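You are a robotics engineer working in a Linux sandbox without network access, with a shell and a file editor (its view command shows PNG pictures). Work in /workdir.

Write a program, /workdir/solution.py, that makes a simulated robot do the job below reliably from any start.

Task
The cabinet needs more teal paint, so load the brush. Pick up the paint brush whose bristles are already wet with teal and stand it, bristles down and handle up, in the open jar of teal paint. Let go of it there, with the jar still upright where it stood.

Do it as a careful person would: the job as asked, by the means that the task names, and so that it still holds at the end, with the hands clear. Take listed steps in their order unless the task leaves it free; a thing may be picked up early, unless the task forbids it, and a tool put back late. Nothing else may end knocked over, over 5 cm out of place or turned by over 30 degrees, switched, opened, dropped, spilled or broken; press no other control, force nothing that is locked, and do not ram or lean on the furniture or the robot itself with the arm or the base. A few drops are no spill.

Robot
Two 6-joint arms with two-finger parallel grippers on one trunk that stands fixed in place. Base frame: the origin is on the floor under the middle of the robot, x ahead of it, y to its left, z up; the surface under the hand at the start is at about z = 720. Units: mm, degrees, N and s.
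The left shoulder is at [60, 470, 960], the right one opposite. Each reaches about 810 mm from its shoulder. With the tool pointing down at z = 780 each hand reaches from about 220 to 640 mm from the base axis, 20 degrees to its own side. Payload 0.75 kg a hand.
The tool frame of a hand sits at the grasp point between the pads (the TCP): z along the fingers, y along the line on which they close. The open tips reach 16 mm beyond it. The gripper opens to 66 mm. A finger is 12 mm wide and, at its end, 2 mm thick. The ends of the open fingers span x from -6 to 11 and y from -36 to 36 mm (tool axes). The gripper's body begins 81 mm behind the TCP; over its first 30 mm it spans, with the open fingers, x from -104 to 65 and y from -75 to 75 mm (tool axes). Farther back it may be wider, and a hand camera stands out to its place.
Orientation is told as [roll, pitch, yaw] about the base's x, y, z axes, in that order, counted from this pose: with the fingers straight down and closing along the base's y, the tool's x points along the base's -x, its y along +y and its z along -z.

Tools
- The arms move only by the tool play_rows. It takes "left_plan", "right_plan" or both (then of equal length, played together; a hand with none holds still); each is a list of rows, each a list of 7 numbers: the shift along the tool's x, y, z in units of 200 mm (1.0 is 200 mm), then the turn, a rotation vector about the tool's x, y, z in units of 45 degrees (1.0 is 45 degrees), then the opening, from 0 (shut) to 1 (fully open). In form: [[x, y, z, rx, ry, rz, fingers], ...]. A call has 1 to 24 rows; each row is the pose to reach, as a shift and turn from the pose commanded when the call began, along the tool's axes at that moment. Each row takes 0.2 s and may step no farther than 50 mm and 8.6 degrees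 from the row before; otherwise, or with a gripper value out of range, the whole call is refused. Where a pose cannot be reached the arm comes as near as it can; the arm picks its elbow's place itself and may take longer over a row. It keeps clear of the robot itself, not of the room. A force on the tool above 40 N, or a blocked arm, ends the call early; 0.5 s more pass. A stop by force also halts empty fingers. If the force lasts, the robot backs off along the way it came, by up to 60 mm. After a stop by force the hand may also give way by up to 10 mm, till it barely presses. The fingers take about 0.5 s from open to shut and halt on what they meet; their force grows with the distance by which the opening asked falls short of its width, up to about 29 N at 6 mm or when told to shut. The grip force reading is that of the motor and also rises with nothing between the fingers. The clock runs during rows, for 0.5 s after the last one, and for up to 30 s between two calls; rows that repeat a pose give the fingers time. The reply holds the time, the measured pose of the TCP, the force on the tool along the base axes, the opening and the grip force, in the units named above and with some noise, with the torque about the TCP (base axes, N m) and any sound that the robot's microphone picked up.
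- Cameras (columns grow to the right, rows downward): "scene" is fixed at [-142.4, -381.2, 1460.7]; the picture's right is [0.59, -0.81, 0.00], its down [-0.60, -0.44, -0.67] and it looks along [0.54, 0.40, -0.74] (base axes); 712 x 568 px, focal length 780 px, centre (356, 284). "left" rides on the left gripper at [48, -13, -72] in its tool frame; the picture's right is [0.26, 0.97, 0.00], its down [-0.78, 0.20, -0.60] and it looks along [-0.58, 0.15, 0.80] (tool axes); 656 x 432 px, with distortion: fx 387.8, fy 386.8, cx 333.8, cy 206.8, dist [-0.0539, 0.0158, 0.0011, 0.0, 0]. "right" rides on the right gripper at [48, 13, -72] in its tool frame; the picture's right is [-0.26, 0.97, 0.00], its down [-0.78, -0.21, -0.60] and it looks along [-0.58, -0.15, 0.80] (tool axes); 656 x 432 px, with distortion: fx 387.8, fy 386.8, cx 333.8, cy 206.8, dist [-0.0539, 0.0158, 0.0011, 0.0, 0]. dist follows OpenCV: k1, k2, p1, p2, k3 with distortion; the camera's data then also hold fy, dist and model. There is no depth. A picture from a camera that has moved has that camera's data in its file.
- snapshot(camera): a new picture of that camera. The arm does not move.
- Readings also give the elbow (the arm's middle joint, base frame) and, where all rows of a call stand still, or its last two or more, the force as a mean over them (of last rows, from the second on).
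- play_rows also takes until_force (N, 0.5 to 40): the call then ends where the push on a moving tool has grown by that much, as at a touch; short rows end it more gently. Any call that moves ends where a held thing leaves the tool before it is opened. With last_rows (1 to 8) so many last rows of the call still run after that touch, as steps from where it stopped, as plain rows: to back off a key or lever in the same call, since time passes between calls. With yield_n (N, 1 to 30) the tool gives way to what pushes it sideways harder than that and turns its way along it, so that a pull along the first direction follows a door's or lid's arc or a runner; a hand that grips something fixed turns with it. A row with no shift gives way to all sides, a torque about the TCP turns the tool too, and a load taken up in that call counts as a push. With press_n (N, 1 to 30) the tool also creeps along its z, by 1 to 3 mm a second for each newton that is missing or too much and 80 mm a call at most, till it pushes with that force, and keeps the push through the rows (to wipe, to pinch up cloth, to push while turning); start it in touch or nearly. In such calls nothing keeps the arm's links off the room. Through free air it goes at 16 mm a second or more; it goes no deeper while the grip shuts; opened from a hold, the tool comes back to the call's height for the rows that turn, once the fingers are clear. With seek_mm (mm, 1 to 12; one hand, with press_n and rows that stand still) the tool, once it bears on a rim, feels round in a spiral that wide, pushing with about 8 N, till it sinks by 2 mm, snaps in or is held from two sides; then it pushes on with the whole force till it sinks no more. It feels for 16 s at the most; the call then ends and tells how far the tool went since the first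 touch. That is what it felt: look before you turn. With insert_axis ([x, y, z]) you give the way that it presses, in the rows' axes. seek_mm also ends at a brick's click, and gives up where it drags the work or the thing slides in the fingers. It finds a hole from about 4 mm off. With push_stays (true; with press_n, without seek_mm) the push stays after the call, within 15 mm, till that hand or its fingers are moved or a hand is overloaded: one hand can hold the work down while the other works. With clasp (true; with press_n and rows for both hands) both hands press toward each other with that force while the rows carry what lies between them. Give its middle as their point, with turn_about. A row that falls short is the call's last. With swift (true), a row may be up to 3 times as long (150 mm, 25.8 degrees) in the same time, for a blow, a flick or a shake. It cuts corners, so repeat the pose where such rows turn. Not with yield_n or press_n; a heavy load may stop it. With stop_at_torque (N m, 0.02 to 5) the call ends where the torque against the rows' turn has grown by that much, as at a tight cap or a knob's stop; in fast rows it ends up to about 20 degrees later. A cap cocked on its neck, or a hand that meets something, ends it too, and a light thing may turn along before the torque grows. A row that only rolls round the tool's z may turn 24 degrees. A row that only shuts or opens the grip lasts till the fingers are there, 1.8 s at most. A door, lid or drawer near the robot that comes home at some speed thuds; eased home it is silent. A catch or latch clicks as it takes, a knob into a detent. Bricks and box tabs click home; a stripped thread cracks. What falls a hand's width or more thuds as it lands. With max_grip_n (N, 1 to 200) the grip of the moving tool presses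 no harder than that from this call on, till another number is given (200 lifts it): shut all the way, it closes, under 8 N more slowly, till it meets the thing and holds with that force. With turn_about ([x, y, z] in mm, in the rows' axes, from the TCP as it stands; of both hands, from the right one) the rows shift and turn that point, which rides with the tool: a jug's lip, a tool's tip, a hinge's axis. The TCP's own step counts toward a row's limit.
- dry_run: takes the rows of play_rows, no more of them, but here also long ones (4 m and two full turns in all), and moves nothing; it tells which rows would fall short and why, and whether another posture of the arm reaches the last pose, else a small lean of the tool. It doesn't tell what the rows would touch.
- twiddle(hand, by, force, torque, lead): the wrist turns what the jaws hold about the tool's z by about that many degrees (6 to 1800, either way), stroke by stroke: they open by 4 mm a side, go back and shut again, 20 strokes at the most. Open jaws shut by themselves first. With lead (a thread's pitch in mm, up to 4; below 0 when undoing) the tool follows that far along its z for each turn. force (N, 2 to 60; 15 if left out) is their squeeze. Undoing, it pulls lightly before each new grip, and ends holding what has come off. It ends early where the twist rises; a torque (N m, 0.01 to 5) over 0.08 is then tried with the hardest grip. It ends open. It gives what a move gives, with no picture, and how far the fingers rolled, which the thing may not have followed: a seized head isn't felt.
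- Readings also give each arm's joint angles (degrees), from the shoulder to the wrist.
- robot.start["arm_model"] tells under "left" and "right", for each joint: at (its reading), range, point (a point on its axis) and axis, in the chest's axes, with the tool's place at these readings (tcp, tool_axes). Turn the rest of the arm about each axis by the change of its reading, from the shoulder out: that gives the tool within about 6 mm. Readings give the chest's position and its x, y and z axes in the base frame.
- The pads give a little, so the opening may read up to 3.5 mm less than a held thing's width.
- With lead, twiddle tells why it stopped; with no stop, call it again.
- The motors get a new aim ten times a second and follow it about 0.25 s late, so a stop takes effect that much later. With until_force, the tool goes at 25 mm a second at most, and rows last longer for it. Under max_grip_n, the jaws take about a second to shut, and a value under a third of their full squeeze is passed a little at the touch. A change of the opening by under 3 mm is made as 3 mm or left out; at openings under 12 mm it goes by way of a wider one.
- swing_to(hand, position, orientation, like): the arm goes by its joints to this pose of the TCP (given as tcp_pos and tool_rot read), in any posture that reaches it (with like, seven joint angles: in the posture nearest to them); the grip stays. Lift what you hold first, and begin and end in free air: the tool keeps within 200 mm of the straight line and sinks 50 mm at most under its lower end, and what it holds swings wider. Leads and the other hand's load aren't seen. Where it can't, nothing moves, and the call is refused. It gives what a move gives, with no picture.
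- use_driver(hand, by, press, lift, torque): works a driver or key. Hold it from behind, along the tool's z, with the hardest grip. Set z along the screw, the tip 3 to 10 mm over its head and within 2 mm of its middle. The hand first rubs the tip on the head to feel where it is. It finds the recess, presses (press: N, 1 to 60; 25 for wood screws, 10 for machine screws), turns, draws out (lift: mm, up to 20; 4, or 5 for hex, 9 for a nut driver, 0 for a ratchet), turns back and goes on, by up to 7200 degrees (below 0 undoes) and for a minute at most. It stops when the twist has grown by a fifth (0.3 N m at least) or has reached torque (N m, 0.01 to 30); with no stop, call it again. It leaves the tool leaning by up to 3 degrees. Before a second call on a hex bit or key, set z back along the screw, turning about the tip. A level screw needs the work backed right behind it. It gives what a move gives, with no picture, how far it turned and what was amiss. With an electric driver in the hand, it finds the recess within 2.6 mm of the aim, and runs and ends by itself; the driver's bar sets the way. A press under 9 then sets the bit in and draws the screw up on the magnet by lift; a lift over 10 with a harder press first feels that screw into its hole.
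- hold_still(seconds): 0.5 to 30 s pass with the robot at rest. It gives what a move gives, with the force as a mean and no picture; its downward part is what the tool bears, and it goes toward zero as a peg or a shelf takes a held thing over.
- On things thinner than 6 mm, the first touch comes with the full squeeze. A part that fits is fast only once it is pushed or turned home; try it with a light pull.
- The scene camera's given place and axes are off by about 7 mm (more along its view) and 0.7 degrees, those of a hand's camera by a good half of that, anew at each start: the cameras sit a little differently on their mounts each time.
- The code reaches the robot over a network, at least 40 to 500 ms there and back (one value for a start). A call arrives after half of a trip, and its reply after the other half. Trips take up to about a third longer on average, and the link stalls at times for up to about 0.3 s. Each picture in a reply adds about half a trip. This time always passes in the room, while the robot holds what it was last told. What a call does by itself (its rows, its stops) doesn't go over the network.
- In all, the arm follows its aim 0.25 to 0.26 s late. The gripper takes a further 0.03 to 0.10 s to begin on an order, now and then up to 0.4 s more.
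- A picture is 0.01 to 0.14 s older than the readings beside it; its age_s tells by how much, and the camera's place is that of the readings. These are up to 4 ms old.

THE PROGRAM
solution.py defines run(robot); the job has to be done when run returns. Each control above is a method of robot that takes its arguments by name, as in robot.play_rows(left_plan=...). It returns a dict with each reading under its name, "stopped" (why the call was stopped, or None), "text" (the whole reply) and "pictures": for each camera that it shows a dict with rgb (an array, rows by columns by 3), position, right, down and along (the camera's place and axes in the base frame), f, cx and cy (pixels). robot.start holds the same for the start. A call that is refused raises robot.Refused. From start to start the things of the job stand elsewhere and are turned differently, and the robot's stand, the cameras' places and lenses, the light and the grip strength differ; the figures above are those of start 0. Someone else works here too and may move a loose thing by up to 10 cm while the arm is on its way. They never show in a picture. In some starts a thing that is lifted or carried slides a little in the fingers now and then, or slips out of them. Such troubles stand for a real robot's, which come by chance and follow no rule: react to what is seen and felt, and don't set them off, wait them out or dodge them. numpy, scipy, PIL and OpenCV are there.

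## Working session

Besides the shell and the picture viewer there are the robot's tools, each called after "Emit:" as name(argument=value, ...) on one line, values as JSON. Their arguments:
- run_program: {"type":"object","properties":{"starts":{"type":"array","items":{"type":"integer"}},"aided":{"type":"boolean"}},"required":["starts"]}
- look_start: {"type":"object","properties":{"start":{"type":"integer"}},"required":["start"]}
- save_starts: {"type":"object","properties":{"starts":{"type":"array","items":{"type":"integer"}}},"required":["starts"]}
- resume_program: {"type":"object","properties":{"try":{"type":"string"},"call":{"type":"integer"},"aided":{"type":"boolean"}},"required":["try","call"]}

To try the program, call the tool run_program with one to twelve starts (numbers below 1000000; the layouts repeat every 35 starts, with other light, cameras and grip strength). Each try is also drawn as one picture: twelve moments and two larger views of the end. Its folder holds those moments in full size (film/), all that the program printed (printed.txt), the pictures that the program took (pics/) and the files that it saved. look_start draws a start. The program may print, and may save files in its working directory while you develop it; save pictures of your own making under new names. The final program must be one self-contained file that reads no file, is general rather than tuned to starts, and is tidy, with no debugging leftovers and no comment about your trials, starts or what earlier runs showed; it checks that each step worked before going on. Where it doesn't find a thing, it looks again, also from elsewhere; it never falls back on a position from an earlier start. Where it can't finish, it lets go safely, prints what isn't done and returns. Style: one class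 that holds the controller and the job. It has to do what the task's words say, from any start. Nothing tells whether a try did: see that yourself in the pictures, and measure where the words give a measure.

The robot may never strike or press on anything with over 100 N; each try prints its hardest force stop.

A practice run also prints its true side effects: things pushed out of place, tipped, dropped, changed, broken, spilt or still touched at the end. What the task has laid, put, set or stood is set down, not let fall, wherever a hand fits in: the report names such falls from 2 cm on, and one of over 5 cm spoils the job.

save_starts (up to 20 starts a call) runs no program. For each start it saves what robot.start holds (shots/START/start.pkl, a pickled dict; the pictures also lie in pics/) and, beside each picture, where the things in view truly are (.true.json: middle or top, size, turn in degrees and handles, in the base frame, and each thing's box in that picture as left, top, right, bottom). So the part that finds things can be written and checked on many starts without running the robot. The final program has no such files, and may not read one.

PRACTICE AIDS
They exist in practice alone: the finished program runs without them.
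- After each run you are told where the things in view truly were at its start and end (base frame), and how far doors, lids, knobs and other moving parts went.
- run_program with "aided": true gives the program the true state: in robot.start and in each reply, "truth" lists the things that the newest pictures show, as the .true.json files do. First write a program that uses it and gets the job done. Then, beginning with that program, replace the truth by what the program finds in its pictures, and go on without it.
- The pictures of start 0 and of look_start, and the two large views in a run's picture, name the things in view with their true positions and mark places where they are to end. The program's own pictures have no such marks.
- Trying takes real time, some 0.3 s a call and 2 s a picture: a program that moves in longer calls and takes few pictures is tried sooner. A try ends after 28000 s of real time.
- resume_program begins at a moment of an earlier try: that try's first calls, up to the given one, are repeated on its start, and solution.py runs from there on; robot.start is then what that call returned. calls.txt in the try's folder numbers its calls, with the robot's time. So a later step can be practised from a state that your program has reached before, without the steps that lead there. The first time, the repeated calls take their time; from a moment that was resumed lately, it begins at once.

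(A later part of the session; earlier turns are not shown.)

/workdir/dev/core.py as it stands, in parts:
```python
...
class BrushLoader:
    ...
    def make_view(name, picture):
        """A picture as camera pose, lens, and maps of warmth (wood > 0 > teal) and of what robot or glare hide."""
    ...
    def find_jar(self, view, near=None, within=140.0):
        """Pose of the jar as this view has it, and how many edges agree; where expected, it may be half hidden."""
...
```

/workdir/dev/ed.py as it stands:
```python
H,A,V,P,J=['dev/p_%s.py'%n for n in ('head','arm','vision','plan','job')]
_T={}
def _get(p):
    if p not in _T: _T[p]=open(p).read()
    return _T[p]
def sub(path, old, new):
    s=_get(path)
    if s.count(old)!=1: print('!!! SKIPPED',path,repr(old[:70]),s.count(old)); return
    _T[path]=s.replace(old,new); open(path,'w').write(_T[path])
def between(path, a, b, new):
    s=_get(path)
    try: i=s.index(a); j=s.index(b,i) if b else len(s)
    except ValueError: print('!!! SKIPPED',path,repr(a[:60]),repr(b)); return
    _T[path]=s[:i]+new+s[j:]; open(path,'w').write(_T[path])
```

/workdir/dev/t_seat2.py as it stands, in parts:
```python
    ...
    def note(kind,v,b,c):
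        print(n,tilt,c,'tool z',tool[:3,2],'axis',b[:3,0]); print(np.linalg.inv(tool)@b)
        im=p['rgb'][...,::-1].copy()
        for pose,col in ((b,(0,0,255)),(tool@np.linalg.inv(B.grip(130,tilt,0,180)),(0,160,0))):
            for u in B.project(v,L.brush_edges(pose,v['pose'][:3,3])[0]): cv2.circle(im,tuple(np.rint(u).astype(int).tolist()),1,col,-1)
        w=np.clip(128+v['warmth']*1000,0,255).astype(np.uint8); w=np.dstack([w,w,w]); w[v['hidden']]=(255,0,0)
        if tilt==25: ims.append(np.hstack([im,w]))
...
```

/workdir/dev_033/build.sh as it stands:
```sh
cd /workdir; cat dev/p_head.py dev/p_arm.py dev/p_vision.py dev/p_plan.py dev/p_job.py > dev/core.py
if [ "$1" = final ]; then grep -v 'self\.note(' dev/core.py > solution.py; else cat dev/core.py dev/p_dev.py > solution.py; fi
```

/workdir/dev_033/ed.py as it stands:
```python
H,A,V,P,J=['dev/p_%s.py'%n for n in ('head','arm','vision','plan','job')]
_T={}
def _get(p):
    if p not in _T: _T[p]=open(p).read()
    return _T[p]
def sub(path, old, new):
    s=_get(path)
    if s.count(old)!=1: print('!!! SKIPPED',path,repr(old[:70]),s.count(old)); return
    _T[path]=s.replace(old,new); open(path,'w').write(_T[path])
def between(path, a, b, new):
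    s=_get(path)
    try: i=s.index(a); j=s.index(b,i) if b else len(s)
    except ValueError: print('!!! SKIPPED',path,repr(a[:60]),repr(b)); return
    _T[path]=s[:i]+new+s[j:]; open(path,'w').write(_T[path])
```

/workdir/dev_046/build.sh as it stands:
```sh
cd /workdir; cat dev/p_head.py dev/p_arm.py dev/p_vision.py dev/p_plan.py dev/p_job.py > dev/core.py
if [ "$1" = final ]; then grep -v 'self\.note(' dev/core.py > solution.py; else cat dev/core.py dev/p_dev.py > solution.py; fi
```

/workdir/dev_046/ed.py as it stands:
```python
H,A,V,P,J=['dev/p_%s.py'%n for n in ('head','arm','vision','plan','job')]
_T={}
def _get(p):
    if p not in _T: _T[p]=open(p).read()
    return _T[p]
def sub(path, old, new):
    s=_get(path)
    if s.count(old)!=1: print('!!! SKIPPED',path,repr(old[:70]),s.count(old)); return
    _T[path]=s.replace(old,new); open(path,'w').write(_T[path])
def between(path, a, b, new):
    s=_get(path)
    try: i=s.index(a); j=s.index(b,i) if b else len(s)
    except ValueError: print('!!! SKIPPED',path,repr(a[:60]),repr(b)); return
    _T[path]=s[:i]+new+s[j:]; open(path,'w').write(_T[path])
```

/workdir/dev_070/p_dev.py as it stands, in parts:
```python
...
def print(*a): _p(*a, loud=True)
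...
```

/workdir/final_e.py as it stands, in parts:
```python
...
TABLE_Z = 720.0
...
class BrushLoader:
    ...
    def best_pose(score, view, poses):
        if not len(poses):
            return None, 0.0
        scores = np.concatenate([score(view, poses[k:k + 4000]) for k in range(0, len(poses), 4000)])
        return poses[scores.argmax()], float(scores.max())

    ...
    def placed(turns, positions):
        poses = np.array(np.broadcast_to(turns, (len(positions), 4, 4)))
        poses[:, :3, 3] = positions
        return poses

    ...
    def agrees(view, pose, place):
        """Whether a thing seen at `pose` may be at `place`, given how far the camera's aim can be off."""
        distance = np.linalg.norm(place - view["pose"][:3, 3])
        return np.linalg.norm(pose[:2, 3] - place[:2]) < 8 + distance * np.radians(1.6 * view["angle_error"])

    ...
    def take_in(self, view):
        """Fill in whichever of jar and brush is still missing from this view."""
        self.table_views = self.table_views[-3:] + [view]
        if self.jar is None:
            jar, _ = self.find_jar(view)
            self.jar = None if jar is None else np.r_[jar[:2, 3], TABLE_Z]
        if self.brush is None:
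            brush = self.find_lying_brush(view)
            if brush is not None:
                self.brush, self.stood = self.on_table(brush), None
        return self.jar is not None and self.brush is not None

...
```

```bash
cd /workdir && cat > dev/t_jarcmp.py <<'E'
import json,glob,sys,numpy as np,os,pickle,time
from PIL import Image
from multiprocessing import Pool
np.set_printoptions(precision=1,suppress=True,linewidth=200)
def load(f):
    g={}; exec(open(f).read(),g); B=g['BrushLoader']; L=B.__new__(B); L.note=lambda *a: None; return L
OLD,NEW=load('dev/core_e.py'),load('dev/core.py')
J={}
for f in glob.glob('shots/*/pics/000_*.true.json'):
    s=int(f.split('/')[1])
    for t in json.load(open(f))['things']:
        if t['name']=='teal paint jar':
            c=tuple(t['centre'][:2]); 
            if s%35 in J and J[s%35]!=c: print('differs',s,c,J[s%35])
            J[s%35]=c
def one(a):
    f,s=a; true=np.r_[J[s%35],720.]
    p=json.load(open(f)); p['rgb']=np.array(Image.open(f[:-4]+'png').convert('RGB')); name=f.split('_')[-1][:-5]
    v=OLD.make_view(name,p); out=[]
    rng=np.random.default_rng(s)
    nears=[true+np.r_[rng.uniform(-5,5,2),0] for _ in range(2)]
    for L in (OLD,NEW):
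        r=[]
        for near in nears:
            j,n=L.find_jar(v,near,60.0); r.append(None if j is None else np.r_[j[:3,3]-true,n])
        out.append(r)
    return f,out
if __name__=='__main__':
    jobs={}
    if sys.argv[1]=='scene':
        for f in glob.glob('shots/*/pics/000_scene.json')+glob.glob('runs/*/pics/000_scene.json'):
            d=f.split('/')[1]; s=int(d.split('start')[-1]) if d.split('start')[-1].isdigit() else None
            if s is not None and 'resume' not in d: jobs.setdefault(s,(f,s))
        jobs=list(jobs.values())
    else:
        jobs=[]
        for d in sorted(glob.glob('runs/07[056]_start*')):
            s=int(d.split('start')[-1]); fs=sorted(glob.glob(d+'/pics/*.json'))
            jobs+=[(f,s) for f in fs[:40] if not f.endswith('true.json')]
    print(len(J),len(jobs)); t=time.time()
    with Pool(2) as P: res=P.map(one,jobs,4)
    pickle.dump(res,open('/tmp/jc_%s.pkl'%sys.argv[1],'wb')); print(time.time()-t)
E
OMP_NUM_THREADS=1 python3 dev/t_jarcmp.py scene; cat > dev/t_jarrep.py <<'E'
import pickle,sys,numpy as np
np.set_printoptions(precision=1,suppress=True,linewidth=200)
res=pickle.load(open('/tmp/jc_%s.pkl'%sys.argv[1],'rb'))
for cam in ('scene','hand'):
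  R=[r for r in res if ('_scene' in r[0])==(cam=='scene')]
  if not R: continue
  for k,n in enumerate(('old','new')):
    a=np.array([x for f,o in R for x in o[k] if x is not None]); e=np.linalg.norm(a[:,:2],axis=1)
    d=np.array([np.linalg.norm(o[k][0][:3]-o[k][1][:3]) for f,o in R if o[k][0] is not None and o[k][1] is not None])
    print(cam,n,len(a),'xy err',np.percentile(e,[50,90,99,100]),'z',np.percentile(abs(a[:,2]),[50,90,99,100]),'n',a[:,3].mean().round(1),'incons',np.percentile(d,[50,90,99,100]))
  for f,o in R:
    if any((a is None)!=(b is None) or (a is not None and np.linalg.norm(a[:3]-b[:3])>6) for a,b in zip(*o)): print(f,*o[0],'|',*o[1])
E
python3 dev/t_jarrep.py scene
```

```text
35 230
226.1466462612152
scene old 460 xy err [10.9 19.2 29.5 36.6] z [ 7.4 17.2 24.6 35. ] n 73.0 incons [ 1.4  4.4 11.3 32.3]
scene new 460 xy err [ 9.6 17.5 26.7 33.5] z [ 4.6 12.7 21.1 35. ] n 73.8 incons [ 0.1  4.6 12.6 47.1]
shots/5008/pics/000_scene.json [ 5.5 10.7 -7.7 69. ] [ 4.6 10.1 -9.6 70. ] | [ 7.6 12.1 -3.4 69. ] [ 7.6 12.1 -3.3 69. ]
shots/5015/pics/000_scene.json [-7.5 -2.7 15.6 54. ] [  5.2   6.3 -12.7  48. ] | [-7.5 -2.7 15.6 54. ] [-7.4 -2.7 15.5 54. ]
shots/26/pics/000_scene.json [-11.6  -6.7 -14.7  82. ] [-10.7  -7.8 -13.2  81. ] | [ -8.  -10.8  -8.7  81. ] [-11.6  -6.8 -14.6  82. ]
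shots/5072/pics/000_scene.json [10.1 -1.1 -2.8 76. ] [10.1 -1.2 -2.7 76. ] | [ 6.5  3.7 -8.  77. ] [ 6.5  3.6 -7.9 77. ]
shots/21/pics/000_scene.json [-5.4 11.6 15.8 84. ] [-5.4 11.6 15.8 84. ] | [-11.1  12.9   9.   84. ] [-11.1  12.8   9.   84. ]
shots/9/pics/000_scene.json [16.4 11.5 15.2 84. ] [15.7  9.9 12.6 84. ] | [11.7  1.5 -0.7 84. ] [11.7  1.5 -0.7 84. ]
shots/5156/pics/000_scene.json [ 6.6 12.2 19.5 75. ] [ 3.6  9.5 15.5 76. ] | [ 0.7  6.6 11.3 76. ] [ 0.6  6.6 11.2 76. ]
shots/13/pics/000_scene.json [ 0.9 -2.   5.1 75. ] [ 1.1 -1.9  5.3 74. ] | [-4.1 -4.  -0.8 77. ] [-4.  -4.  -0.7 77. ]
shots/6/pics/000_scene.json [ 8.2 -5.8  9.1 67. ] [ 8.6 -6.3 10.  68. ] | [ 5.8 -3.5  4.7 73. ] [ 5.9 -3.6  4.8 74. ]
shots/14/pics/000_scene.json [ 4.8  4.   6.7 80. ] [ 5.4  4.   7.9 79. ] | [ 2.5  4.1  2.6 81. ] [ 2.5  4.1  2.5 82. ]
shots/5094/pics/000_scene.json [-4.5 -6.8 -7.1 71. ] [-1.6 -6.6 -1.  70. ] | [-1.6 -6.6 -1.1 71. ] [-4.5 -6.8 -7.1 71. ]
shots/19/pics/000_scene.json [-7.3 -0.6 11.1 69. ] [-9.4 -2.1  7.4 69. ] | [-11.4  -3.6   3.7  70. ] [-11.4  -3.6   3.7  70. ]
shots/5029/pics/000_scene.json [ 4.3 14.2 -9.9 62. ] [  6.7  16.7 -13.9  61. ] | [ 4.3 14.2 -9.9 62. ] [ 2.4 12.4 -6.7 61. ]
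shots/29/pics/000_scene.json [ 7.3  6.7 25.9 71. ] [ 7.3  6.7 25.9 72. ] | [ 4.1  2.1 21.1 73. ] [ 4.4  2.6 21.6 71. ]
shots/5055/pics/000_scene.json [ 3.5  4.8 16.  62. ] [ 5.3  6.2 18.6 62. ] | [-6.4 -2.6  1.7 64. ] [-6.3 -2.5  1.9 63. ]
shots/5016/pics/000_scene.json [-16.3  -1.2 -14.1  71. ] [-11.3  -1.7 -19.6  71. ] | [-16.3  -1.2 -14.1  71. ] [-22.2  -0.8  -7.6  69. ]
shots/5020/pics/000_scene.json [-10.7   1.2  16.9  71. ] [-9.   0.3 19.8 71. ] | [-10.7   1.2  16.9  71. ] [-12.8   2.1  13.7  71. ]
shots/5017/pics/000_scene.json [ 3.5 25.2 -0.6 75. ] [ 3.5 25.3 -0.6 76. ] | [ 4.3 30.3  3.1 76. ] [ 3.5 25.3 -0.6 76. ]
shots/5051/pics/000_scene.json [-11.2   4.4  -8.2  51. ] [-11.3   4.4  -8.3  53. ] | [-5.1 -1.9  6.8 59. ] [-3.2 -4.7 12.5 62. ]
shots/15/pics/000_scene.json [11.8  9.4 11.4 58. ] [10.1  7.6  8.4 59. ] | [ 6.9  4.6  3.2 60. ] [ 3.3  1.1 -2.8 60. ]
shots/5037/pics/000_scene.json [-17.   19.   12.5  70. ] [-16.1  18.5  11.4  71. ] | [-12.8  16.8   7.5  71. ] [-15.1  18.   10.2  71. ]
shots/3826/pics/000_scene.json [16.4 17.3 14.9 84. ] [16.4 16.5 14.3 84. ] | [16.6 12.1 10.9 84. ] [16.6 12.  10.9 84. ]
shots/5024/pics/000_scene.json [10.3  1.3 11.8 71. ] [10.3  1.3 11.9 71. ] | [ 7.7 -1.3  6.4 71. ] [ 7.7 -1.3  6.4 71. ]
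shots/16/pics/000_scene.json [17.4  9.4 22.6 65. ] [17.5  9.4 22.7 65. ] | [12.3  6.9 18.3 65. ] [12.5  7.  18.5 65. ]
shots/4/pics/000_scene.json [ 3.8 20.8 11.  84. ] [ 3.7 20.7 10.9 84. ] | [ 3.5  7.  -3.4 84. ] [ 3.5  6.9 -3.5 84. ]
shots/5075/pics/000_scene.json [ 2.2 12.8 11.4 71. ] [ 2.8 13.4 12.6 69. ] | [-1.9  8.8  3.6 70. ] [ 1.5 12.1 10.  71. ]
runs/046_start5101/pics/000_scene.json [ 4.8  2.7  7.3 72. ] [ 3.9  0.7  5.3 72. ] | [ 2.8 -1.8  3.  72. ] [ 2.8 -1.8  3.  72. ]
runs/041_start3502/pics/000_scene.json [19.7 10.5 18.2 72. ] [14.9  9.8 12.  74. ] | [13.   9.6  9.5 75. ] [12.9  9.6  9.5 75. ]
runs/076_start11306/pics/000_scene.json [-28.3   1.3 -35.   55. ] [-26.7   1.2 -32.6  53. ] | [-28.3   1.3 -35.   55. ] [ 0.8 -1.2  1.9 60. ]
runs/036_start2043/pics/000_scene.json [25.4 -1.1 13.7 74. ] [28.  -1.3 16.6 73. ] | [25.4 -1.1 13.7 74. ] [23.8 -1.2 11.9 72. ]
runs/048_start7648/pics/000_scene.json [-4.2  6.  -1.3 76. ] [-4.2  6.  -1.3 76. ] | [-2.7  5.6  4.  78. ] [-2.4  5.4  4.8 79. ]
runs/070_start10442/pics/000_scene.json [ 9.6 10.5 10.9 76. ] [ 9.5  9.   9.7 76. ] | [ 9.   2.6  4.6 77. ] [ 9.   2.5  4.5 77. ]
runs/058_start10262/pics/000_scene.json [  5.  -11.  -18.4  71. ] [  6.7 -11.4 -16.1  70. ] | [  9.6 -11.8 -12.   70. ] [  9.6 -11.8 -12.   70. ]
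runs/041_start3790/pics/000_scene.json [13.5 -7.6  9.1 84. ] [13.4 -7.7  9.1 84. ] | [  4.7 -16.    0.1  84. ] [  4.7 -16.    0.1  84. ]
runs/075_start11234/pics/000_scene.json [-12.7   2.6   8.7  73. ] [-11.8   1.6   7.6  72. ] | [-9.3 -1.4  4.3 74. ] [-9.3 -1.4  4.3 74. ]
runs/070_start10730/pics/000_scene.json [12.   3.1 11.  84. ] [12.9  3.9 12.4 84. ] | [ 8.9  0.5  6.5 84. ] [ 8.8  0.4  6.4 84. ]
runs/049_start8224/pics/000_scene.json [-6.6  8.7 11.5 71. ] [-8.3 10.8 14.4 70. ] | [-2.4  3.4  4.4 70. ] [-4.7  6.2  8.2 71. ]
runs/070_start10802/pics/000_scene.json [-6.9  4.6 18.7 77. ] [-7.4  3.2 17.5 77. ] | [-10.9  -8.6   7.4  79. ] [-10.9  -8.5   7.5  79. ]
runs/057_start9456/pics/000_scene.json [-18.5  31.7   7.   84. ] [-22.7  24.5   0.4  84. ] | [-22.8  24.4   0.2  84. ] [-22.7  24.5   0.4  84. ]
runs/058_start10046/pics/000_scene.json [-7.1 27.7 13.3 70. ] [-2.1 22.4  4.3 72. ] | [ 0.5 19.7 -0.2 73. ] [ 0.4 19.8 -0.1 73. ]
runs/058_start10118/pics/000_scene.json [-1.7 11.5 12.7 58. ] [ 0.6  9.2 10.  60. ] | [ 2.8  7.   7.3 60. ] [ 2.7  7.   7.4 60. ]
runs/075_start11018/pics/000_scene.json [13.9 -0.3 -4.8 72. ] [14.7  1.2 -3.3 72. ] | [16.7  5.1  0.4 73. ] [16.7  5.2  0.4 73. ]
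runs/048_start7792/pics/000_scene.json [ 7.8 10.9 20.5 69. ] [ 9.  11.8 23.5 71. ] | [ 6.5 10.  17.2 71. ] [ 3.8  8.1 10.2 70. ]
runs/048_start7468/pics/000_scene.json [ 6.9 -7.9 20.4 74. ] [ 6.9 -8.  20.3 74. ] | [  1.  -16.4  13.1  75. ] [  0.9 -16.5  13.1  75. ]
runs/076_start11378/pics/000_scene.json [-1.9 -2.9  9.8 74. ] [-2.6 -1.8 11.5 74. ] | [ 0.8 -6.8  3.8 75. ] [ 0.8 -6.8  3.8 75. ]
runs/033_start1194/pics/000_scene.json [-4.8  9.8 16.1 75. ] [-3.3  8.3 14.1 75. ] | [-0.9  5.9 10.8 77. ] [-0.9  5.9 10.8 77. ]
runs/053_start9122/pics/000_scene.json [ 2.7 -4.4  0.4 69. ] [ 2.2 -3.7 -1.4 67. ] | [ 3.9 -6.4  5.1 71. ] [ 3.8 -6.5  5.1 72. ]
runs/036_start2223/pics/000_scene.json [-15.8 -11.2   6.4  74. ] [-14.6 -10.9   9.1  74. ] | [-19.3 -12.1  -1.9  75. ] [-19.3 -12.1  -1.9  75. ]
runs/040_start3034/pics/000_scene.json [19.  -5.7 17.4 77. ] [17.7 -7.4 15.5 76. ] | [ 10.1 -17.6   4.1  76. ] [ 10.  -17.7   4.   76. ]
runs/075_start10874/pics/000_scene.json [13.6 13.  17.2 77. ] [12.8 12.4 16.2 76. ] | [ 8.   8.9 10.3 78. ] [ 8.1  8.9 10.3 78. ]
runs/053_start9219/pics/000_scene.json [-15.2  -8.    5.4  72. ] [-16.1  -7.4   6.5  71. ] | [-12.4 -10.3   1.6  72. ] [-12.3 -10.4   1.5  72. ]
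runs/049_start8260/pics/000_scene.json [  9.1  13.3 -20.5  69. ] [  9.1  13.4 -20.5  68. ] | [ 12.6  10.8 -14.   68. ] [ 10.5  12.4 -18.   69. ]
runs/058_start10190/pics/000_scene.json [-13.6   8.1  14.1  64. ] [-12.4   8.6  12.6  64. ] | [-8.2 10.7  6.4 68. ] [-8.1 10.8  6.2 68. ]
runs/041_start3862/pics/000_scene.json [ 0.7 17.8 18.5 70. ] [-0.7 16.4 15.6 70. ] | [-2.5 14.8 12.2 69. ] [-2.5 14.8 12.2 69. ]
runs/047_start7108/pics/000_scene.json [-13.1  11.1  17.   74. ] [-12.5  10.4  15.7  75. ] | [-10.4   8.   10.8  75. ] [-10.4   8.   10.8  75. ]
runs/075_start11126/pics/000_scene.json [10.8  4.  17.5 84. ] [ 9.1  2.3 15.9 84. ] | [-0.8 -7.7  6.3 84. ] [-0.8 -7.8  6.2 84. ]
runs/049_start7972/pics/000_scene.json [-1.  -2.3 -4.5 67. ] [-0.9 -2.3 -4.4 67. ] | [-1.  -2.3 -4.5 67. ] [ 1.6 -1.4  1.3 67. ]
runs/058_start10226/pics/000_scene.json [ 4.7  9.3 10.8 83. ] [ 4.4  7.8  9.5 83. ] | [ 3.6  2.1  4.7 83. ] [ 3.6  2.1  4.7 83. ]
runs/047_start7072/pics/000_scene.json [-0.6 10.1 13.2 76. ] [-0.3 10.8 14.2 73. ] | [-2.   6.3  7.3 75. ] [-2.   6.3  7.2 75. ]
runs/049_start8116/pics/000_scene.json [12.6  3.7 -8.9 84. ] [ 11.2   1.5 -10.6  84. ] | [15.2  7.5 -5.8 84. ] [15.3  7.6 -5.7 84. ]
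runs/076_start11666/pics/000_scene.json [ -5.1 -10.5  14.8  72. ] [ -4.6 -10.3  14.1  72. ] | [-1.  -9.   9.3 73. ] [-1.  -9.   9.4 74. ]
runs/036_start2295/pics/000_scene.json [14.2 -4.1 21.6 82. ] [13.5 -4.9 20.2 82. ] | [10.  -9.  12.3 83. ] [ 9.9 -9.2 12.  83. ]
runs/036_start2187/pics/000_scene.json [-7.3 16.   9.8 71. ] [-8.1 17.  10.8 70. ] | [-2.8 10.   4.1 73. ] [-2.8 10.   4.1 72. ]
runs/049_start8080/pics/000_scene.json [14.8 17.9 15.3 70. ] [13.5 16.2 12.3 70. ] | [ 9.3 10.8  2.8 71. ] [ 9.3 10.8  2.8 71. ]
runs/048_start7720/pics/000_scene.json [ 6.7 -8.6 -7.  52. ] [ 11.3  -7.5 -13.3  54. ] | [ 1.9 -9.5 -0.6 54. ] [ 1.8 -9.5 -0.5 53. ]
runs/070_start10550/pics/000_scene.json [10.3 10.6  8.7 60. ] [11.8 12.  11.  60. ] | [ 3.3  4.3 -1.2 62. ] [ 3.2  4.2 -1.4 62. ]
runs/053_start9112/pics/000_scene.json [13.3  0.4 17.3 72. ] [13.8  1.2 18.1 72. ] | [ 9.9 -4.6 12.1 75. ] [ 9.8 -4.7 12.  75. ]
runs/076_start11342/pics/000_scene.json [27.9  9.9  8.7 75. ] [29.  12.1 10.9 76. ] | [26.2  6.2  4.9 77. ] [24.3  2.2  0.8 76. ]
runs/049_start8152/pics/000_scene.json [ 1.  13.4  6.9 70. ] [ 6.1 11.3  0.4 71. ] | [ 6.1 11.3  0.5 71. ] [ 6.1 11.3  0.4 71. ]
runs/075_start11198/pics/000_scene.json [-4.  -3.3  5.1 71. ] [-4.  -3.3  5.2 71. ] | [-1.  -6.9 -0.  71. ] [-0.8 -7.  -0.3 71. ]
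runs/047_start7288/pics/000_scene.json [ 1.2 -2.7  8.6 84. ] [ 1.2 -2.7  8.6 84. ] | [ 5.9 -7.2  1.2 84. ] [ 5.9 -7.2  1.2 84. ]
runs/053_start9119/pics/000_scene.json [ 1.7 10.5 23.4 73. ] [ 1.9 10.8 23.6 74. ] | [-8.5 -6.9  9.2 73. ] [-8.4 -6.7  9.4 74. ]
runs/057_start9452/pics/000_scene.json [13.3 13.7 12.5 75. ] [16.1 15.1 16.3 75. ] | [ 6.1 10.1  2.7 77. ] [10.2 12.1  8.3 77. ]
runs/041_start3718/pics/000_scene.json [-2.6  9.7 21.6 74. ] [-2.6  9.8 21.7 74. ] | [-2.6  0.8 14.5 73. ] [-2.7  0.7 14.4 73. ]
runs/033_start1374/pics/000_scene.json [10.8 13.6  7.5 84. ] [10.8 13.6  7.6 84. ] | [ 8.2  9.1  1.2 84. ] [ 8.2  9.2  1.3 84. ]
runs/070_start10766/pics/000_scene.json [-1.6 -6.7  5.4 80. ] [-3.2 -6.2  2.6 79. ] | [-5.5 -5.4 -1.6 83. ] [-4.  -6.   1.2 82. ]
runs/040_start3358/pics/000_scene.json [-7.5 -2.2 -0.8 71. ] [-9.1 -0.5  1.7 71. ] | [-2.7 -7.2 -8.2 72. ] [-2.7 -7.3 -8.3 72. ]
runs/076_start11414/pics/000_scene.json [-2.  -7.9  2.9 72. ] [ 0.6 -8.1  5.4 75. ] | [ 4.2 -8.2  9.  76. ] [ 0.6 -8.1  5.4 75. ]
runs/049_start8044/pics/000_scene.json [-0.8  4.3  5.7 72. ] [ 0.9  5.3  7.2 72. ] | [-6.8  0.6  0.1 73. ] [-6.8  0.6  0.1 73. ]
runs/048_start7576/pics/000_scene.json [25.3  1.9 22.7 68. ] [24.5  2.1 21.3 68. ] | [21.9  2.5 16.8 68. ] [18.1  3.5  9.9 66. ]
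runs/049_start7936/pics/000_scene.json [ 7.5  1.3 -9.8 66. ] [ 6.8  0.8 -8.  67. ] | [ 4.1 -0.7 -2.3 70. ] [ 4.2 -0.6 -2.6 70. ]
runs/058_start10406/pics/000_scene.json [ 2.7 12.7  7.7 79. ] [ 5.8 16.1 10.8 79. ] | [-2.4  7.1  2.5 79. ] [-2.5  7.   2.5 79. ]
```

```bash
cd /workdir && cat > /tmp/a.py <<'E'
import json,sys,numpy as np,cv2
from PIL import Image
np.set_printoptions(precision=1,suppress=True,linewidth=200)
g={}; exec(open('dev/core.py').read(),g); B=g['BrushLoader']
for f,tr in (('runs/076_start11306/pics/000_scene.json',(394,-77)),('runs/076_start11306/pics/007_scene.json',(394,-77))):
  true=np.r_[tr,720.]
  p=json.load(open(f)); p['rgb']=np.array(Image.open(f[:-4]+'png').convert('RGB'))
  L=B.__new__(B); v=B.make_view('scene',p)
  L.note=lambda k,v,b,c: print(' ',k,b[:3,3]-true,round(c,2))
  def fit(view,e,seed,sp):
    r=B.fit(L,view,e,seed,sp); print('     seed',seed[:3,3]-true,'->',r[0][:3,3]-true,r[1], g['Rotation'].from_matrix(r[0][:3,:3]).as_rotvec(degrees=True)); return r
  L.fit=fit
  for d in ((0,0),(1,0),(2,0),(0,1),(1,1),(2,2)):
    print(d); L.find_jar(v,true+np.r_[d,0],60.)
E
python3 /tmp/a.py
```

```text
(0, 0)
  jar [-18.    0.  -21.6] 0.59
     seed [-18.    0.  -21.6] -> [-28.2   1.3 -35. ] 55 [ 0.1  0.2 -0. ]
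     seed [-10.8  -0.7 -10.8] -> [-25.6   1.1 -30.5] 50 [ 0.   0.3 -0. ]
     seed [-3.6 -1.4  0. ] -> [-0.2 -1.2  0.1] 58 [ 0.2 -0.1 -0. ]
     seed [ 3.6 -2.2 10.8] -> [ 0.7 -1.2  1.7] 60 [ 0.3  0.  -0. ]
  jarfit [ 0.7 -1.2  1.7] 60
(1, 0)
  jar [1. 0. 0.] 0.55
     seed [1. 0. 0.] -> [-0.1 -1.2  0.2] 60 [ 0.2 -0.1 -0. ]
     seed [ -6.1   0.8 -10.8] -> [-1.3 -1.2 -1.8] 58 [ 0.1 -0.2 -0. ]
     seed [1. 0. 0.] -> [-0.1 -1.2  0.2] 60 [ 0.2 -0.1 -0. ]
     seed [ 8.1 -0.8 10.8] -> [ 0.9 -1.1  1.9] 62 [ 0.4  0.  -0. ]
  jarfit [ 0.9 -1.1  1.9] 62
(2, 0)
  jar [-19.    0.  -21.6] 0.59
     seed [-19.    0.  -21.6] -> [-28.2   1.3 -34.9] 55 [ 0.1  0.2 -0. ]
     seed [-11.8  -0.7 -10.8] -> [-25.3   1.1 -30.2] 48 [ 0.   0.3 -0. ]
     seed [-4.6 -1.4  0. ] -> [-0.1 -1.2  0.3] 59 [ 0.1 -0.1 -0. ]
     seed [ 2.6 -2.2 10.8] -> [ 0.7 -1.3  1.7] 59 [ 0.2  0.1 -0. ]
  jarfit [-0.1 -1.2  0.3] 59
(0, 1)
  jar [-18.    1.  -21.6] 0.57
     seed [-18.    1.  -21.6] -> [-28.2   1.3 -34.9] 56 [ 0.1  0.3 -0. ]
     seed [-10.8   0.3 -10.8] -> [-25.4   1.1 -30.3] 49 [ 0.1  0.3 -0. ]
     seed [-3.6 -0.5  0. ] -> [-0.2 -1.2  0.1] 59 [ 0.2 -0.1 -0. ]
     seed [ 3.6 -1.2 10.8] -> [ 0.7 -1.3  1.8] 59 [ 0.2  0.1 -0. ]
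  jarfit [-0.2 -1.2  0.1] 59
(1, 1)
  jar [-20.    1.  -21.6] 0.61
     seed [-20.    1.  -21.6] -> [-28.2   1.3 -35. ] 55 [ 0.1  0.2 -0. ]
     seed [-12.8   0.3 -10.8] -> [-25.6   1.1 -30.6] 49 [ 0.   0.3 -0. ]
     seed [-5.5 -0.5  0. ] -> [-22.    0.8 -24.3] 37 [-0.   0.4 -0. ]
     seed [ 1.7 -1.2 10.8] -> [ 0.7 -1.3  1.8] 59 [0.2 0.  0. ]
  jarfit [ 0.7 -1.3  1.8] 59
(2, 2)
  jar [-10.   -1.  -10.8] 0.58
     seed [-10.   -1.  -10.8] -> [-1.2 -1.1 -1.6] 58 [ 0.1 -0.2 -0. ]
     seed [-10.   -1.  -10.8] -> [-1.2 -1.1 -1.6] 58 [ 0.1 -0.2 -0. ]
     seed [-2.8 -1.7  0. ] -> [-0.2 -1.2  0.2] 59 [ 0.2 -0.1 -0. ]
     seed [ 4.4 -2.4 10.8] -> [ 0.7 -1.3  1.8] 59 [ 0.2  0.1 -0. ]
  jarfit [-0.2 -1.2  0.2] 59
(0, 0)
  jar [-18.    0.  -21.6] 0.58
     seed [-18.    0.  -21.6] -> [-28.1   1.3 -34.7] 55 [0.  0.2 0. ]
     seed [-10.8  -0.7 -10.8] -> [-24.8   1.1 -29.3] 46 [0.  0.3 0. ]
     seed [-3.6 -1.4  0. ] -> [ 0.2 -1.2  0.8] 59 [ 0.1 -0.1 -0. ]
     seed [ 3.6 -2.2 10.8] -> [ 1.  -1.2  2.4] 58 [ 0.1  0.1 -0. ]
  jarfit [ 0.2 -1.2  0.8] 59
(1, 0)
  jar [-14.    0.  -16.2] 0.55
     seed [-14.    0.  -16.2] -> [-26.7   1.2 -32.4] 48 [0.  0.3 0. ]
     seed [-10.4  -0.4 -10.8] -> [-24.7   1.1 -29.1] 45 [0.  0.3 0. ]
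     seed [-3.2 -1.1  0. ] -> [ 0.2 -1.2  0.8] 59 [ 0.1 -0.  -0. ]
     seed [ 4.  -1.8 10.8] -> [ 1.  -1.2  2.4] 58 [ 0.1  0.1 -0. ]
  jarfit [ 0.2 -1.2  0.8] 59
(2, 0)
  jar [-19.    0.  -21.6] 0.58
     seed [-19.    0.  -21.6] -> [-28.1   1.3 -34.8] 55 [0.  0.2 0. ]
     seed [-11.8  -0.7 -10.8] -> [-24.5   0.9 -28.8] 43 [0.  0.3 0. ]
     seed [-4.6 -1.4  0. ] -> [ 0.1 -1.1  0.8] 59 [ 0.1 -0.  -0. ]
     seed [ 2.6 -2.2 10.8] -> [ 1.4 -1.   2.9] 63 [ 0.2  0.1 -0. ]
  jarfit [ 1.4 -1.   2.9] 63
(0, 1)
  jar [-18.    1.  -21.6] 0.57
     seed [-18.    1.  -21.6] -> [-28.2   1.3 -34.8] 55 [0.  0.2 0. ]
     seed [-10.8   0.3 -10.8] -> [-24.8   1.1 -29.3] 45 [0.  0.3 0. ]
     seed [-3.6 -0.5  0. ] -> [ 0.2 -1.1  0.8] 59 [ 0.1 -0.  -0. ]
     seed [ 3.6 -1.2 10.8] -> [ 1.3 -1.1  2.8] 62 [ 0.2  0.1 -0. ]
  jarfit [ 1.3 -1.1  2.8] 62
(1, 1)
  jar [-20.    1.  -21.6] 0.6
     seed [-20.    1.  -21.6] -> [-28.1   1.3 -34.8] 55 [0.  0.2 0. ]
     seed [-12.8   0.3 -10.8] -> [-24.9   1.1 -29.4] 45 [0.  0.3 0. ]
     seed [-5.5 -0.5  0. ] -> [-21.3   0.7 -22.8] 36 [-0.1  0.4  0. ]
     seed [ 1.7 -1.2 10.8] -> [ 1.3 -1.1  2.8] 62 [ 0.2  0.1 -0. ]
  jarfit [ 1.3 -1.1  2.8] 62
(2, 2)
  jar [-10.   -1.  -10.8] 0.57
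     seed [-10.   -1.  -10.8] -> [-1.1 -1.1 -1.4] 57 [-0.  -0.2  0. ]
     seed [-10.   -1.  -10.8] -> [-1.1 -1.1 -1.4] 57 [-0.  -0.2  0. ]
     seed [-2.8 -1.7  0. ] -> [ 0.3 -1.1  1. ] 61 [ 0.1 -0.  -0. ]
     seed [ 4.4 -2.4 10.8] -> [ 1.  -1.2  2.4] 58 [ 0.1  0.1 -0. ]
  jarfit [ 0.3 -1.1  1. ] 61
```

```bash
cd /workdir && python3 - <<'E'
exec(open('dev/ed.py').read())
between(V,'''        pose, score = self.best_pose(self.jar_score, view, self.placed(np.eye(4), feet))''','''    def warm_spots''','''        pose, score = self.best_pose(self.jar_score, view, self.placed(np.eye(4), feet))
        self.note("jar", view, pose, score)
        expected = score > 0 and near is not None and self.agrees(view, pose, near)
        if score < (0.25 if expected else 0.42):
            return None, 0
        pose, agreeing = self.fit_jar(view, feet[np.linalg.norm(feet - pose[:3, 3], axis=1) < 70], 0.7 * score)
        self.note("jarfit", view, pose, agreeing)
        return (pose, agreeing) if agreeing >= 36 else (None, 0)

    def fit_jar(self, view, feet, least_score):
        """Fit from the best foot at each height, since the label's teal stripe can pass for a foot farther off."""
        height, tilt, fits = view["height_error"], view["angle_error"], []
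        for z in np.unique(feet[:, 2]):
            pose, score = self.best_pose(self.jar_score, view, self.placed(np.eye(4), feet[feet[:, 2] == z]))
            if score >= least_score:
                fits.append(self.fit(view, self.jar_edges, pose, (30, 30, height, tilt, tilt, 0.01)))
        return max(fits, key=lambda fit: fit[1] - ((fit[0][2, 3] - TABLE_Z) / height) ** 2)

''')
E
sh dev/build.sh; cp final_e.py solution.py; python3 /tmp/a.py | grep jarfit
sed -i 's/j,n=L.find_jar(v,near,60.0); r.append(None if j is None else np.r_\[j\[:3,3\]-true,n\])/j,n=L.find_jar(v,near,60.0); r.append(None if j is None else np.r_[j[:3,3]-true,n,np.linalg.norm((L.fit(v,L.jar_edges,j,(3,3,.5,.1,.1,.01))[0]-j)[:2,3])])/' dev/t_jarcmp.py
sed -i "s/'incons',/'drift',np.percentile(a[:,4],[50,90,99,100]).round(2).tolist(),'incons',/; s/>6) for/>12) for/" dev/t_jarrep.py
OMP_NUM_THREADS=1 python3 dev/t_jarcmp.py scene;python3 dev/t_jarrep.py scene
```

```text
  jarfit [ 0.8 -1.2  1.9] 60
  jarfit [ 1.9 -1.2  3.7] 62
  jarfit [ 0.8 -1.2  1.9] 60
  jarfit [ 0.8 -1.3  2. ] 60
  jarfit [ 1.3 -1.2  2.7] 61
  jarfit [ 0.8 -1.1  1.8] 61
  jarfit [ 0.5 -1.   1.3] 63
  jarfit [ 0.5 -1.   1.3] 63
  jarfit [ 0.9 -1.1  2. ] 62
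  jarfit [ 0.4 -1.   1.2] 62
  jarfit [ 0.9 -1.1  2. ] 62
  jarfit [ 1.3 -1.1  2.8] 62
35 230
387.07187271118164
scene old 460 xy err [10.9 19.2 29.5 36.6] z [ 7.4 17.2 24.6 35. ] n 73.0 drift [0.02, 0.05, 0.13, 0.31] incons [ 1.4  4.4 11.3 32.3]
scene new 460 xy err [ 9.6 18.1 25.7 33.5] z [ 5.2 13.  20.8 24.6] n 74.1 drift [0.04, 0.08, 0.21, 0.31] incons [ 0.1  4.2 12.7 15.6]
shots/5015/pics/000_scene.json [-7.5 -2.7 15.6 54.   0. ] [  5.2   6.3 -12.7  48.    0.1] | [-7.5 -2.7 15.6 54.   0. ] [-5.  -1.  10.1 53.   0.1]
shots/9/pics/000_scene.json [16.4 11.5 15.2 84.   0. ] [15.7  9.9 12.6 84.   0. ] | [11.7  1.5 -0.7 84.   0. ] [11.7  1.5 -0.7 84.   0. ]
shots/5029/pics/000_scene.json [ 4.3 14.2 -9.9 62.   0. ] [  6.7  16.7 -13.9  61.    0. ] | [ 0.8 10.8 -3.9 61.   0. ] [ 0.8 10.8 -3.9 61.   0. ]
shots/5055/pics/000_scene.json [ 3.5  4.8 16.  62.   0. ] [ 5.3  6.2 18.6 62.   0. ] | [-1.9  0.7  8.2 62.   0. ] [-4.  -0.9  5.1 62.   0. ]
shots/5016/pics/000_scene.json [-16.3  -1.2 -14.1  71.    0.1] [-11.3  -1.7 -19.6  71.    0. ] | [-19.9  -0.9 -10.1  70.    0. ] [-20.   -0.9 -10.   70.    0. ]
shots/5051/pics/000_scene.json [-11.2   4.4  -8.2  51.    0. ] [-11.3   4.4  -8.3  53.    0.1] | [-2.  -5.9 16.3 66.   0. ] [-2.  -5.8 16.2 66.   0. ]
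shots/15/pics/000_scene.json [11.8  9.4 11.4 58.   0. ] [10.1  7.6  8.4 59.   0. ] | [ 5.1  2.9  0.2 60.   0. ] [ 5.1  2.8  0.2 60.   0. ]
shots/4/pics/000_scene.json [ 3.8 20.8 11.  84.   0. ] [ 3.7 20.7 10.9 84.   0. ] | [ 3.5 10.2 -0.1 84.   0. ] [ 3.5 10.3  0.  84.   0. ]
runs/076_start11306/pics/000_scene.json [-28.3   1.3 -35.   55.    0. ] [-26.7   1.2 -32.6  53.    0. ] | [ 1.1 -1.3  2.4 60.   0.1] [ 1.4 -1.1  2.9 64.   0. ]
runs/041_start3790/pics/000_scene.json [13.5 -7.6  9.1 84.   0. ] [13.4 -7.7  9.1 84.   0. ] | [  4.8 -15.9   0.3  84.    0.1] [  4.8 -15.9   0.2  84.    0.1]
runs/070_start10802/pics/000_scene.json [-6.9  4.6 18.7 77.   0. ] [-7.4  3.2 17.5 77.   0. ] | [-10.   -5.6  10.   80.    0.1] [-10.   -5.6  10.   80.    0.1]
runs/058_start10046/pics/000_scene.json [-7.1 27.7 13.3 70.   0. ] [-2.1 22.4  4.3 72.   0. ] | [ 0.4 19.8 -0.1 73.   0. ] [ 0.4 19.8 -0.1 73.   0. ]
runs/047_start7324/pics/000_scene.json [15.2 -4.4  6.7 72.   0. ] [14.  -3.7  5.1 72.   0. ] | [ 8.2 -0.  -2.1 73.   0. ] [ 8.2 -0.1 -2.1 73.   0. ]
runs/048_start7792/pics/000_scene.json [ 7.8 10.9 20.5 69.   0. ] [ 9.  11.8 23.5 71.   0. ] | [ 3.5  7.9  9.7 70.   0.1] [ 5.   9.  13.6 71.   0.1]
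runs/048_start7468/pics/000_scene.json [ 6.9 -7.9 20.4 74.   0. ] [ 6.9 -8.  20.3 74.   0. ] | [ -2.1 -20.8   9.4  75.    0. ] [ -2.2 -20.9   9.3  75.    0. ]
runs/036_start2223/pics/000_scene.json [-15.8 -11.2   6.4  74.    0. ] [-14.6 -10.9   9.1  74.    0. ] | [-16.9 -11.5   3.6  74.    0. ] [-19.2 -12.1  -1.9  75.    0. ]
runs/040_start3034/pics/000_scene.json [19.  -5.7 17.4 77.   0. ] [17.7 -7.4 15.5 76.   0. ] | [ 14.8 -11.2  11.3  76.    0.1] [ 11.8 -15.3   6.7  75.    0.1]
runs/075_start11126/pics/000_scene.json [10.8  4.  17.5 84.   0. ] [ 9.1  2.3 15.9 84.   0. ] | [ 1.6 -5.3  8.7 84.   0.1] [ 1.7 -5.2  8.7 84.   0.1]
runs/049_start8116/pics/000_scene.json [12.6  3.7 -8.9 84.   0.1] [ 11.2   1.5 -10.6  84.    0. ] | [18.5 12.4 -1.8 84.   0.2] [18.4 12.3 -1.9 84.   0.2]
runs/049_start8080/pics/000_scene.json [14.8 17.9 15.3 70.   0.1] [13.5 16.2 12.3 70.   0. ] | [ 4.3  4.4 -8.2 72.   0. ] [ 4.2  4.4 -8.4 72.   0. ]
runs/048_start7720/pics/000_scene.json [ 6.7 -8.6 -7.  52.   0. ] [ 11.3  -7.5 -13.3  54.    0. ] | [ 10.9  -7.5 -12.8  55.    0. ] [ 1.8 -9.5 -0.4 53.   0.1]
runs/070_start10550/pics/000_scene.json [10.3 10.6  8.7 60.   0. ] [11.8 12.  11.  60.   0. ] | [ 1.3  2.4 -4.3 63.   0. ] [ 3.3  4.3 -1.3 62.   0.1]
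runs/053_start9119/pics/000_scene.json [ 1.7 10.5 23.4 73.   0. ] [ 1.9 10.8 23.6 74.   0. ] | [-5.7 -2.  13.3 74.   0.2] [-2.   4.3 18.4 75.   0.1]
runs/057_start9452/pics/000_scene.json [13.3 13.7 12.5 75.   0. ] [16.1 15.1 16.3 75.   0. ] | [ 6.  10.   2.5 77.   0. ] [ 8.4 11.2  5.8 77.   0. ]
runs/040_start3358/pics/000_scene.json [-7.5 -2.2 -0.8 71.   0. ] [-9.1 -0.5  1.7 71.   0. ] | [-4.3 -5.6 -5.8 72.   0. ] [-2.7 -7.3 -8.3 72.   0. ]
```

```bash
cd /workdir && python3 - <<'E'
exec(open('dev/ed.py').read())
sub(J,'''            jar, _ = self.find_jar(view)
            self.jar = None if jar is None else np.r_[jar[:2, 3], TABLE_Z]
''','''            jar, seen = self.find_jar(view)
            if jar is not None:
                self.jar, self.jar_sights = np.r_[jar[:2, 3], TABLE_Z], {view["name"]: (view["pose"], jar, seen)}
''')
E
sh dev/build.sh; cp final_e.py solution.py
sed -i "s/jobs+=\[(f,s) for f in fs\[:40\] if not f.endswith('true.json')\]/jobs+=[(f,s) for f in [f for f in fs if '_scene' not in f][5:16:2]]/" dev/t_jarcmp.py
OMP_NUM_THREADS=1 timeout 570 python3 dev/t_jarcmp.py hand;python3 dev/t_jarrep.py hand
```

```text
35 185
153.03239846229553
hand old 233 xy err [14.2 26.4 45.6 72.5] z [ 8.7 22.8 43.1 43.4] n 68.0 drift [0.02, 0.05, 0.1, 0.2] incons [0.1 0.3 3.6 7.2]
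hand new 233 xy err [14.2 27.  45.6 58.7] z [ 8.1 22.7 43.1 43.4] n 68.4 drift [0.02, 0.05, 0.12, 0.69] incons [0.1 0.4 4.  7.4]
runs/070_start10658/pics/029_right.json [ -6.7 -21.  -13.7  38.    0.1] [ -8.3 -22.4 -10.4  37.    0.1] | [-17.9 -21.5  -2.2  46.    0. ] [-17.8 -21.5  -2.3  47.    0. ]
runs/075_start10946/pics/060_left.json [ 33.6 -64.  -35.3  36.    0.1] [ 33.6 -64.2 -35.5  37.    0. ] | [ 27.8 -46.8  -3.3  42.    0.1] [ 29.4 -50.8  -4.7  42.    0.1]
```

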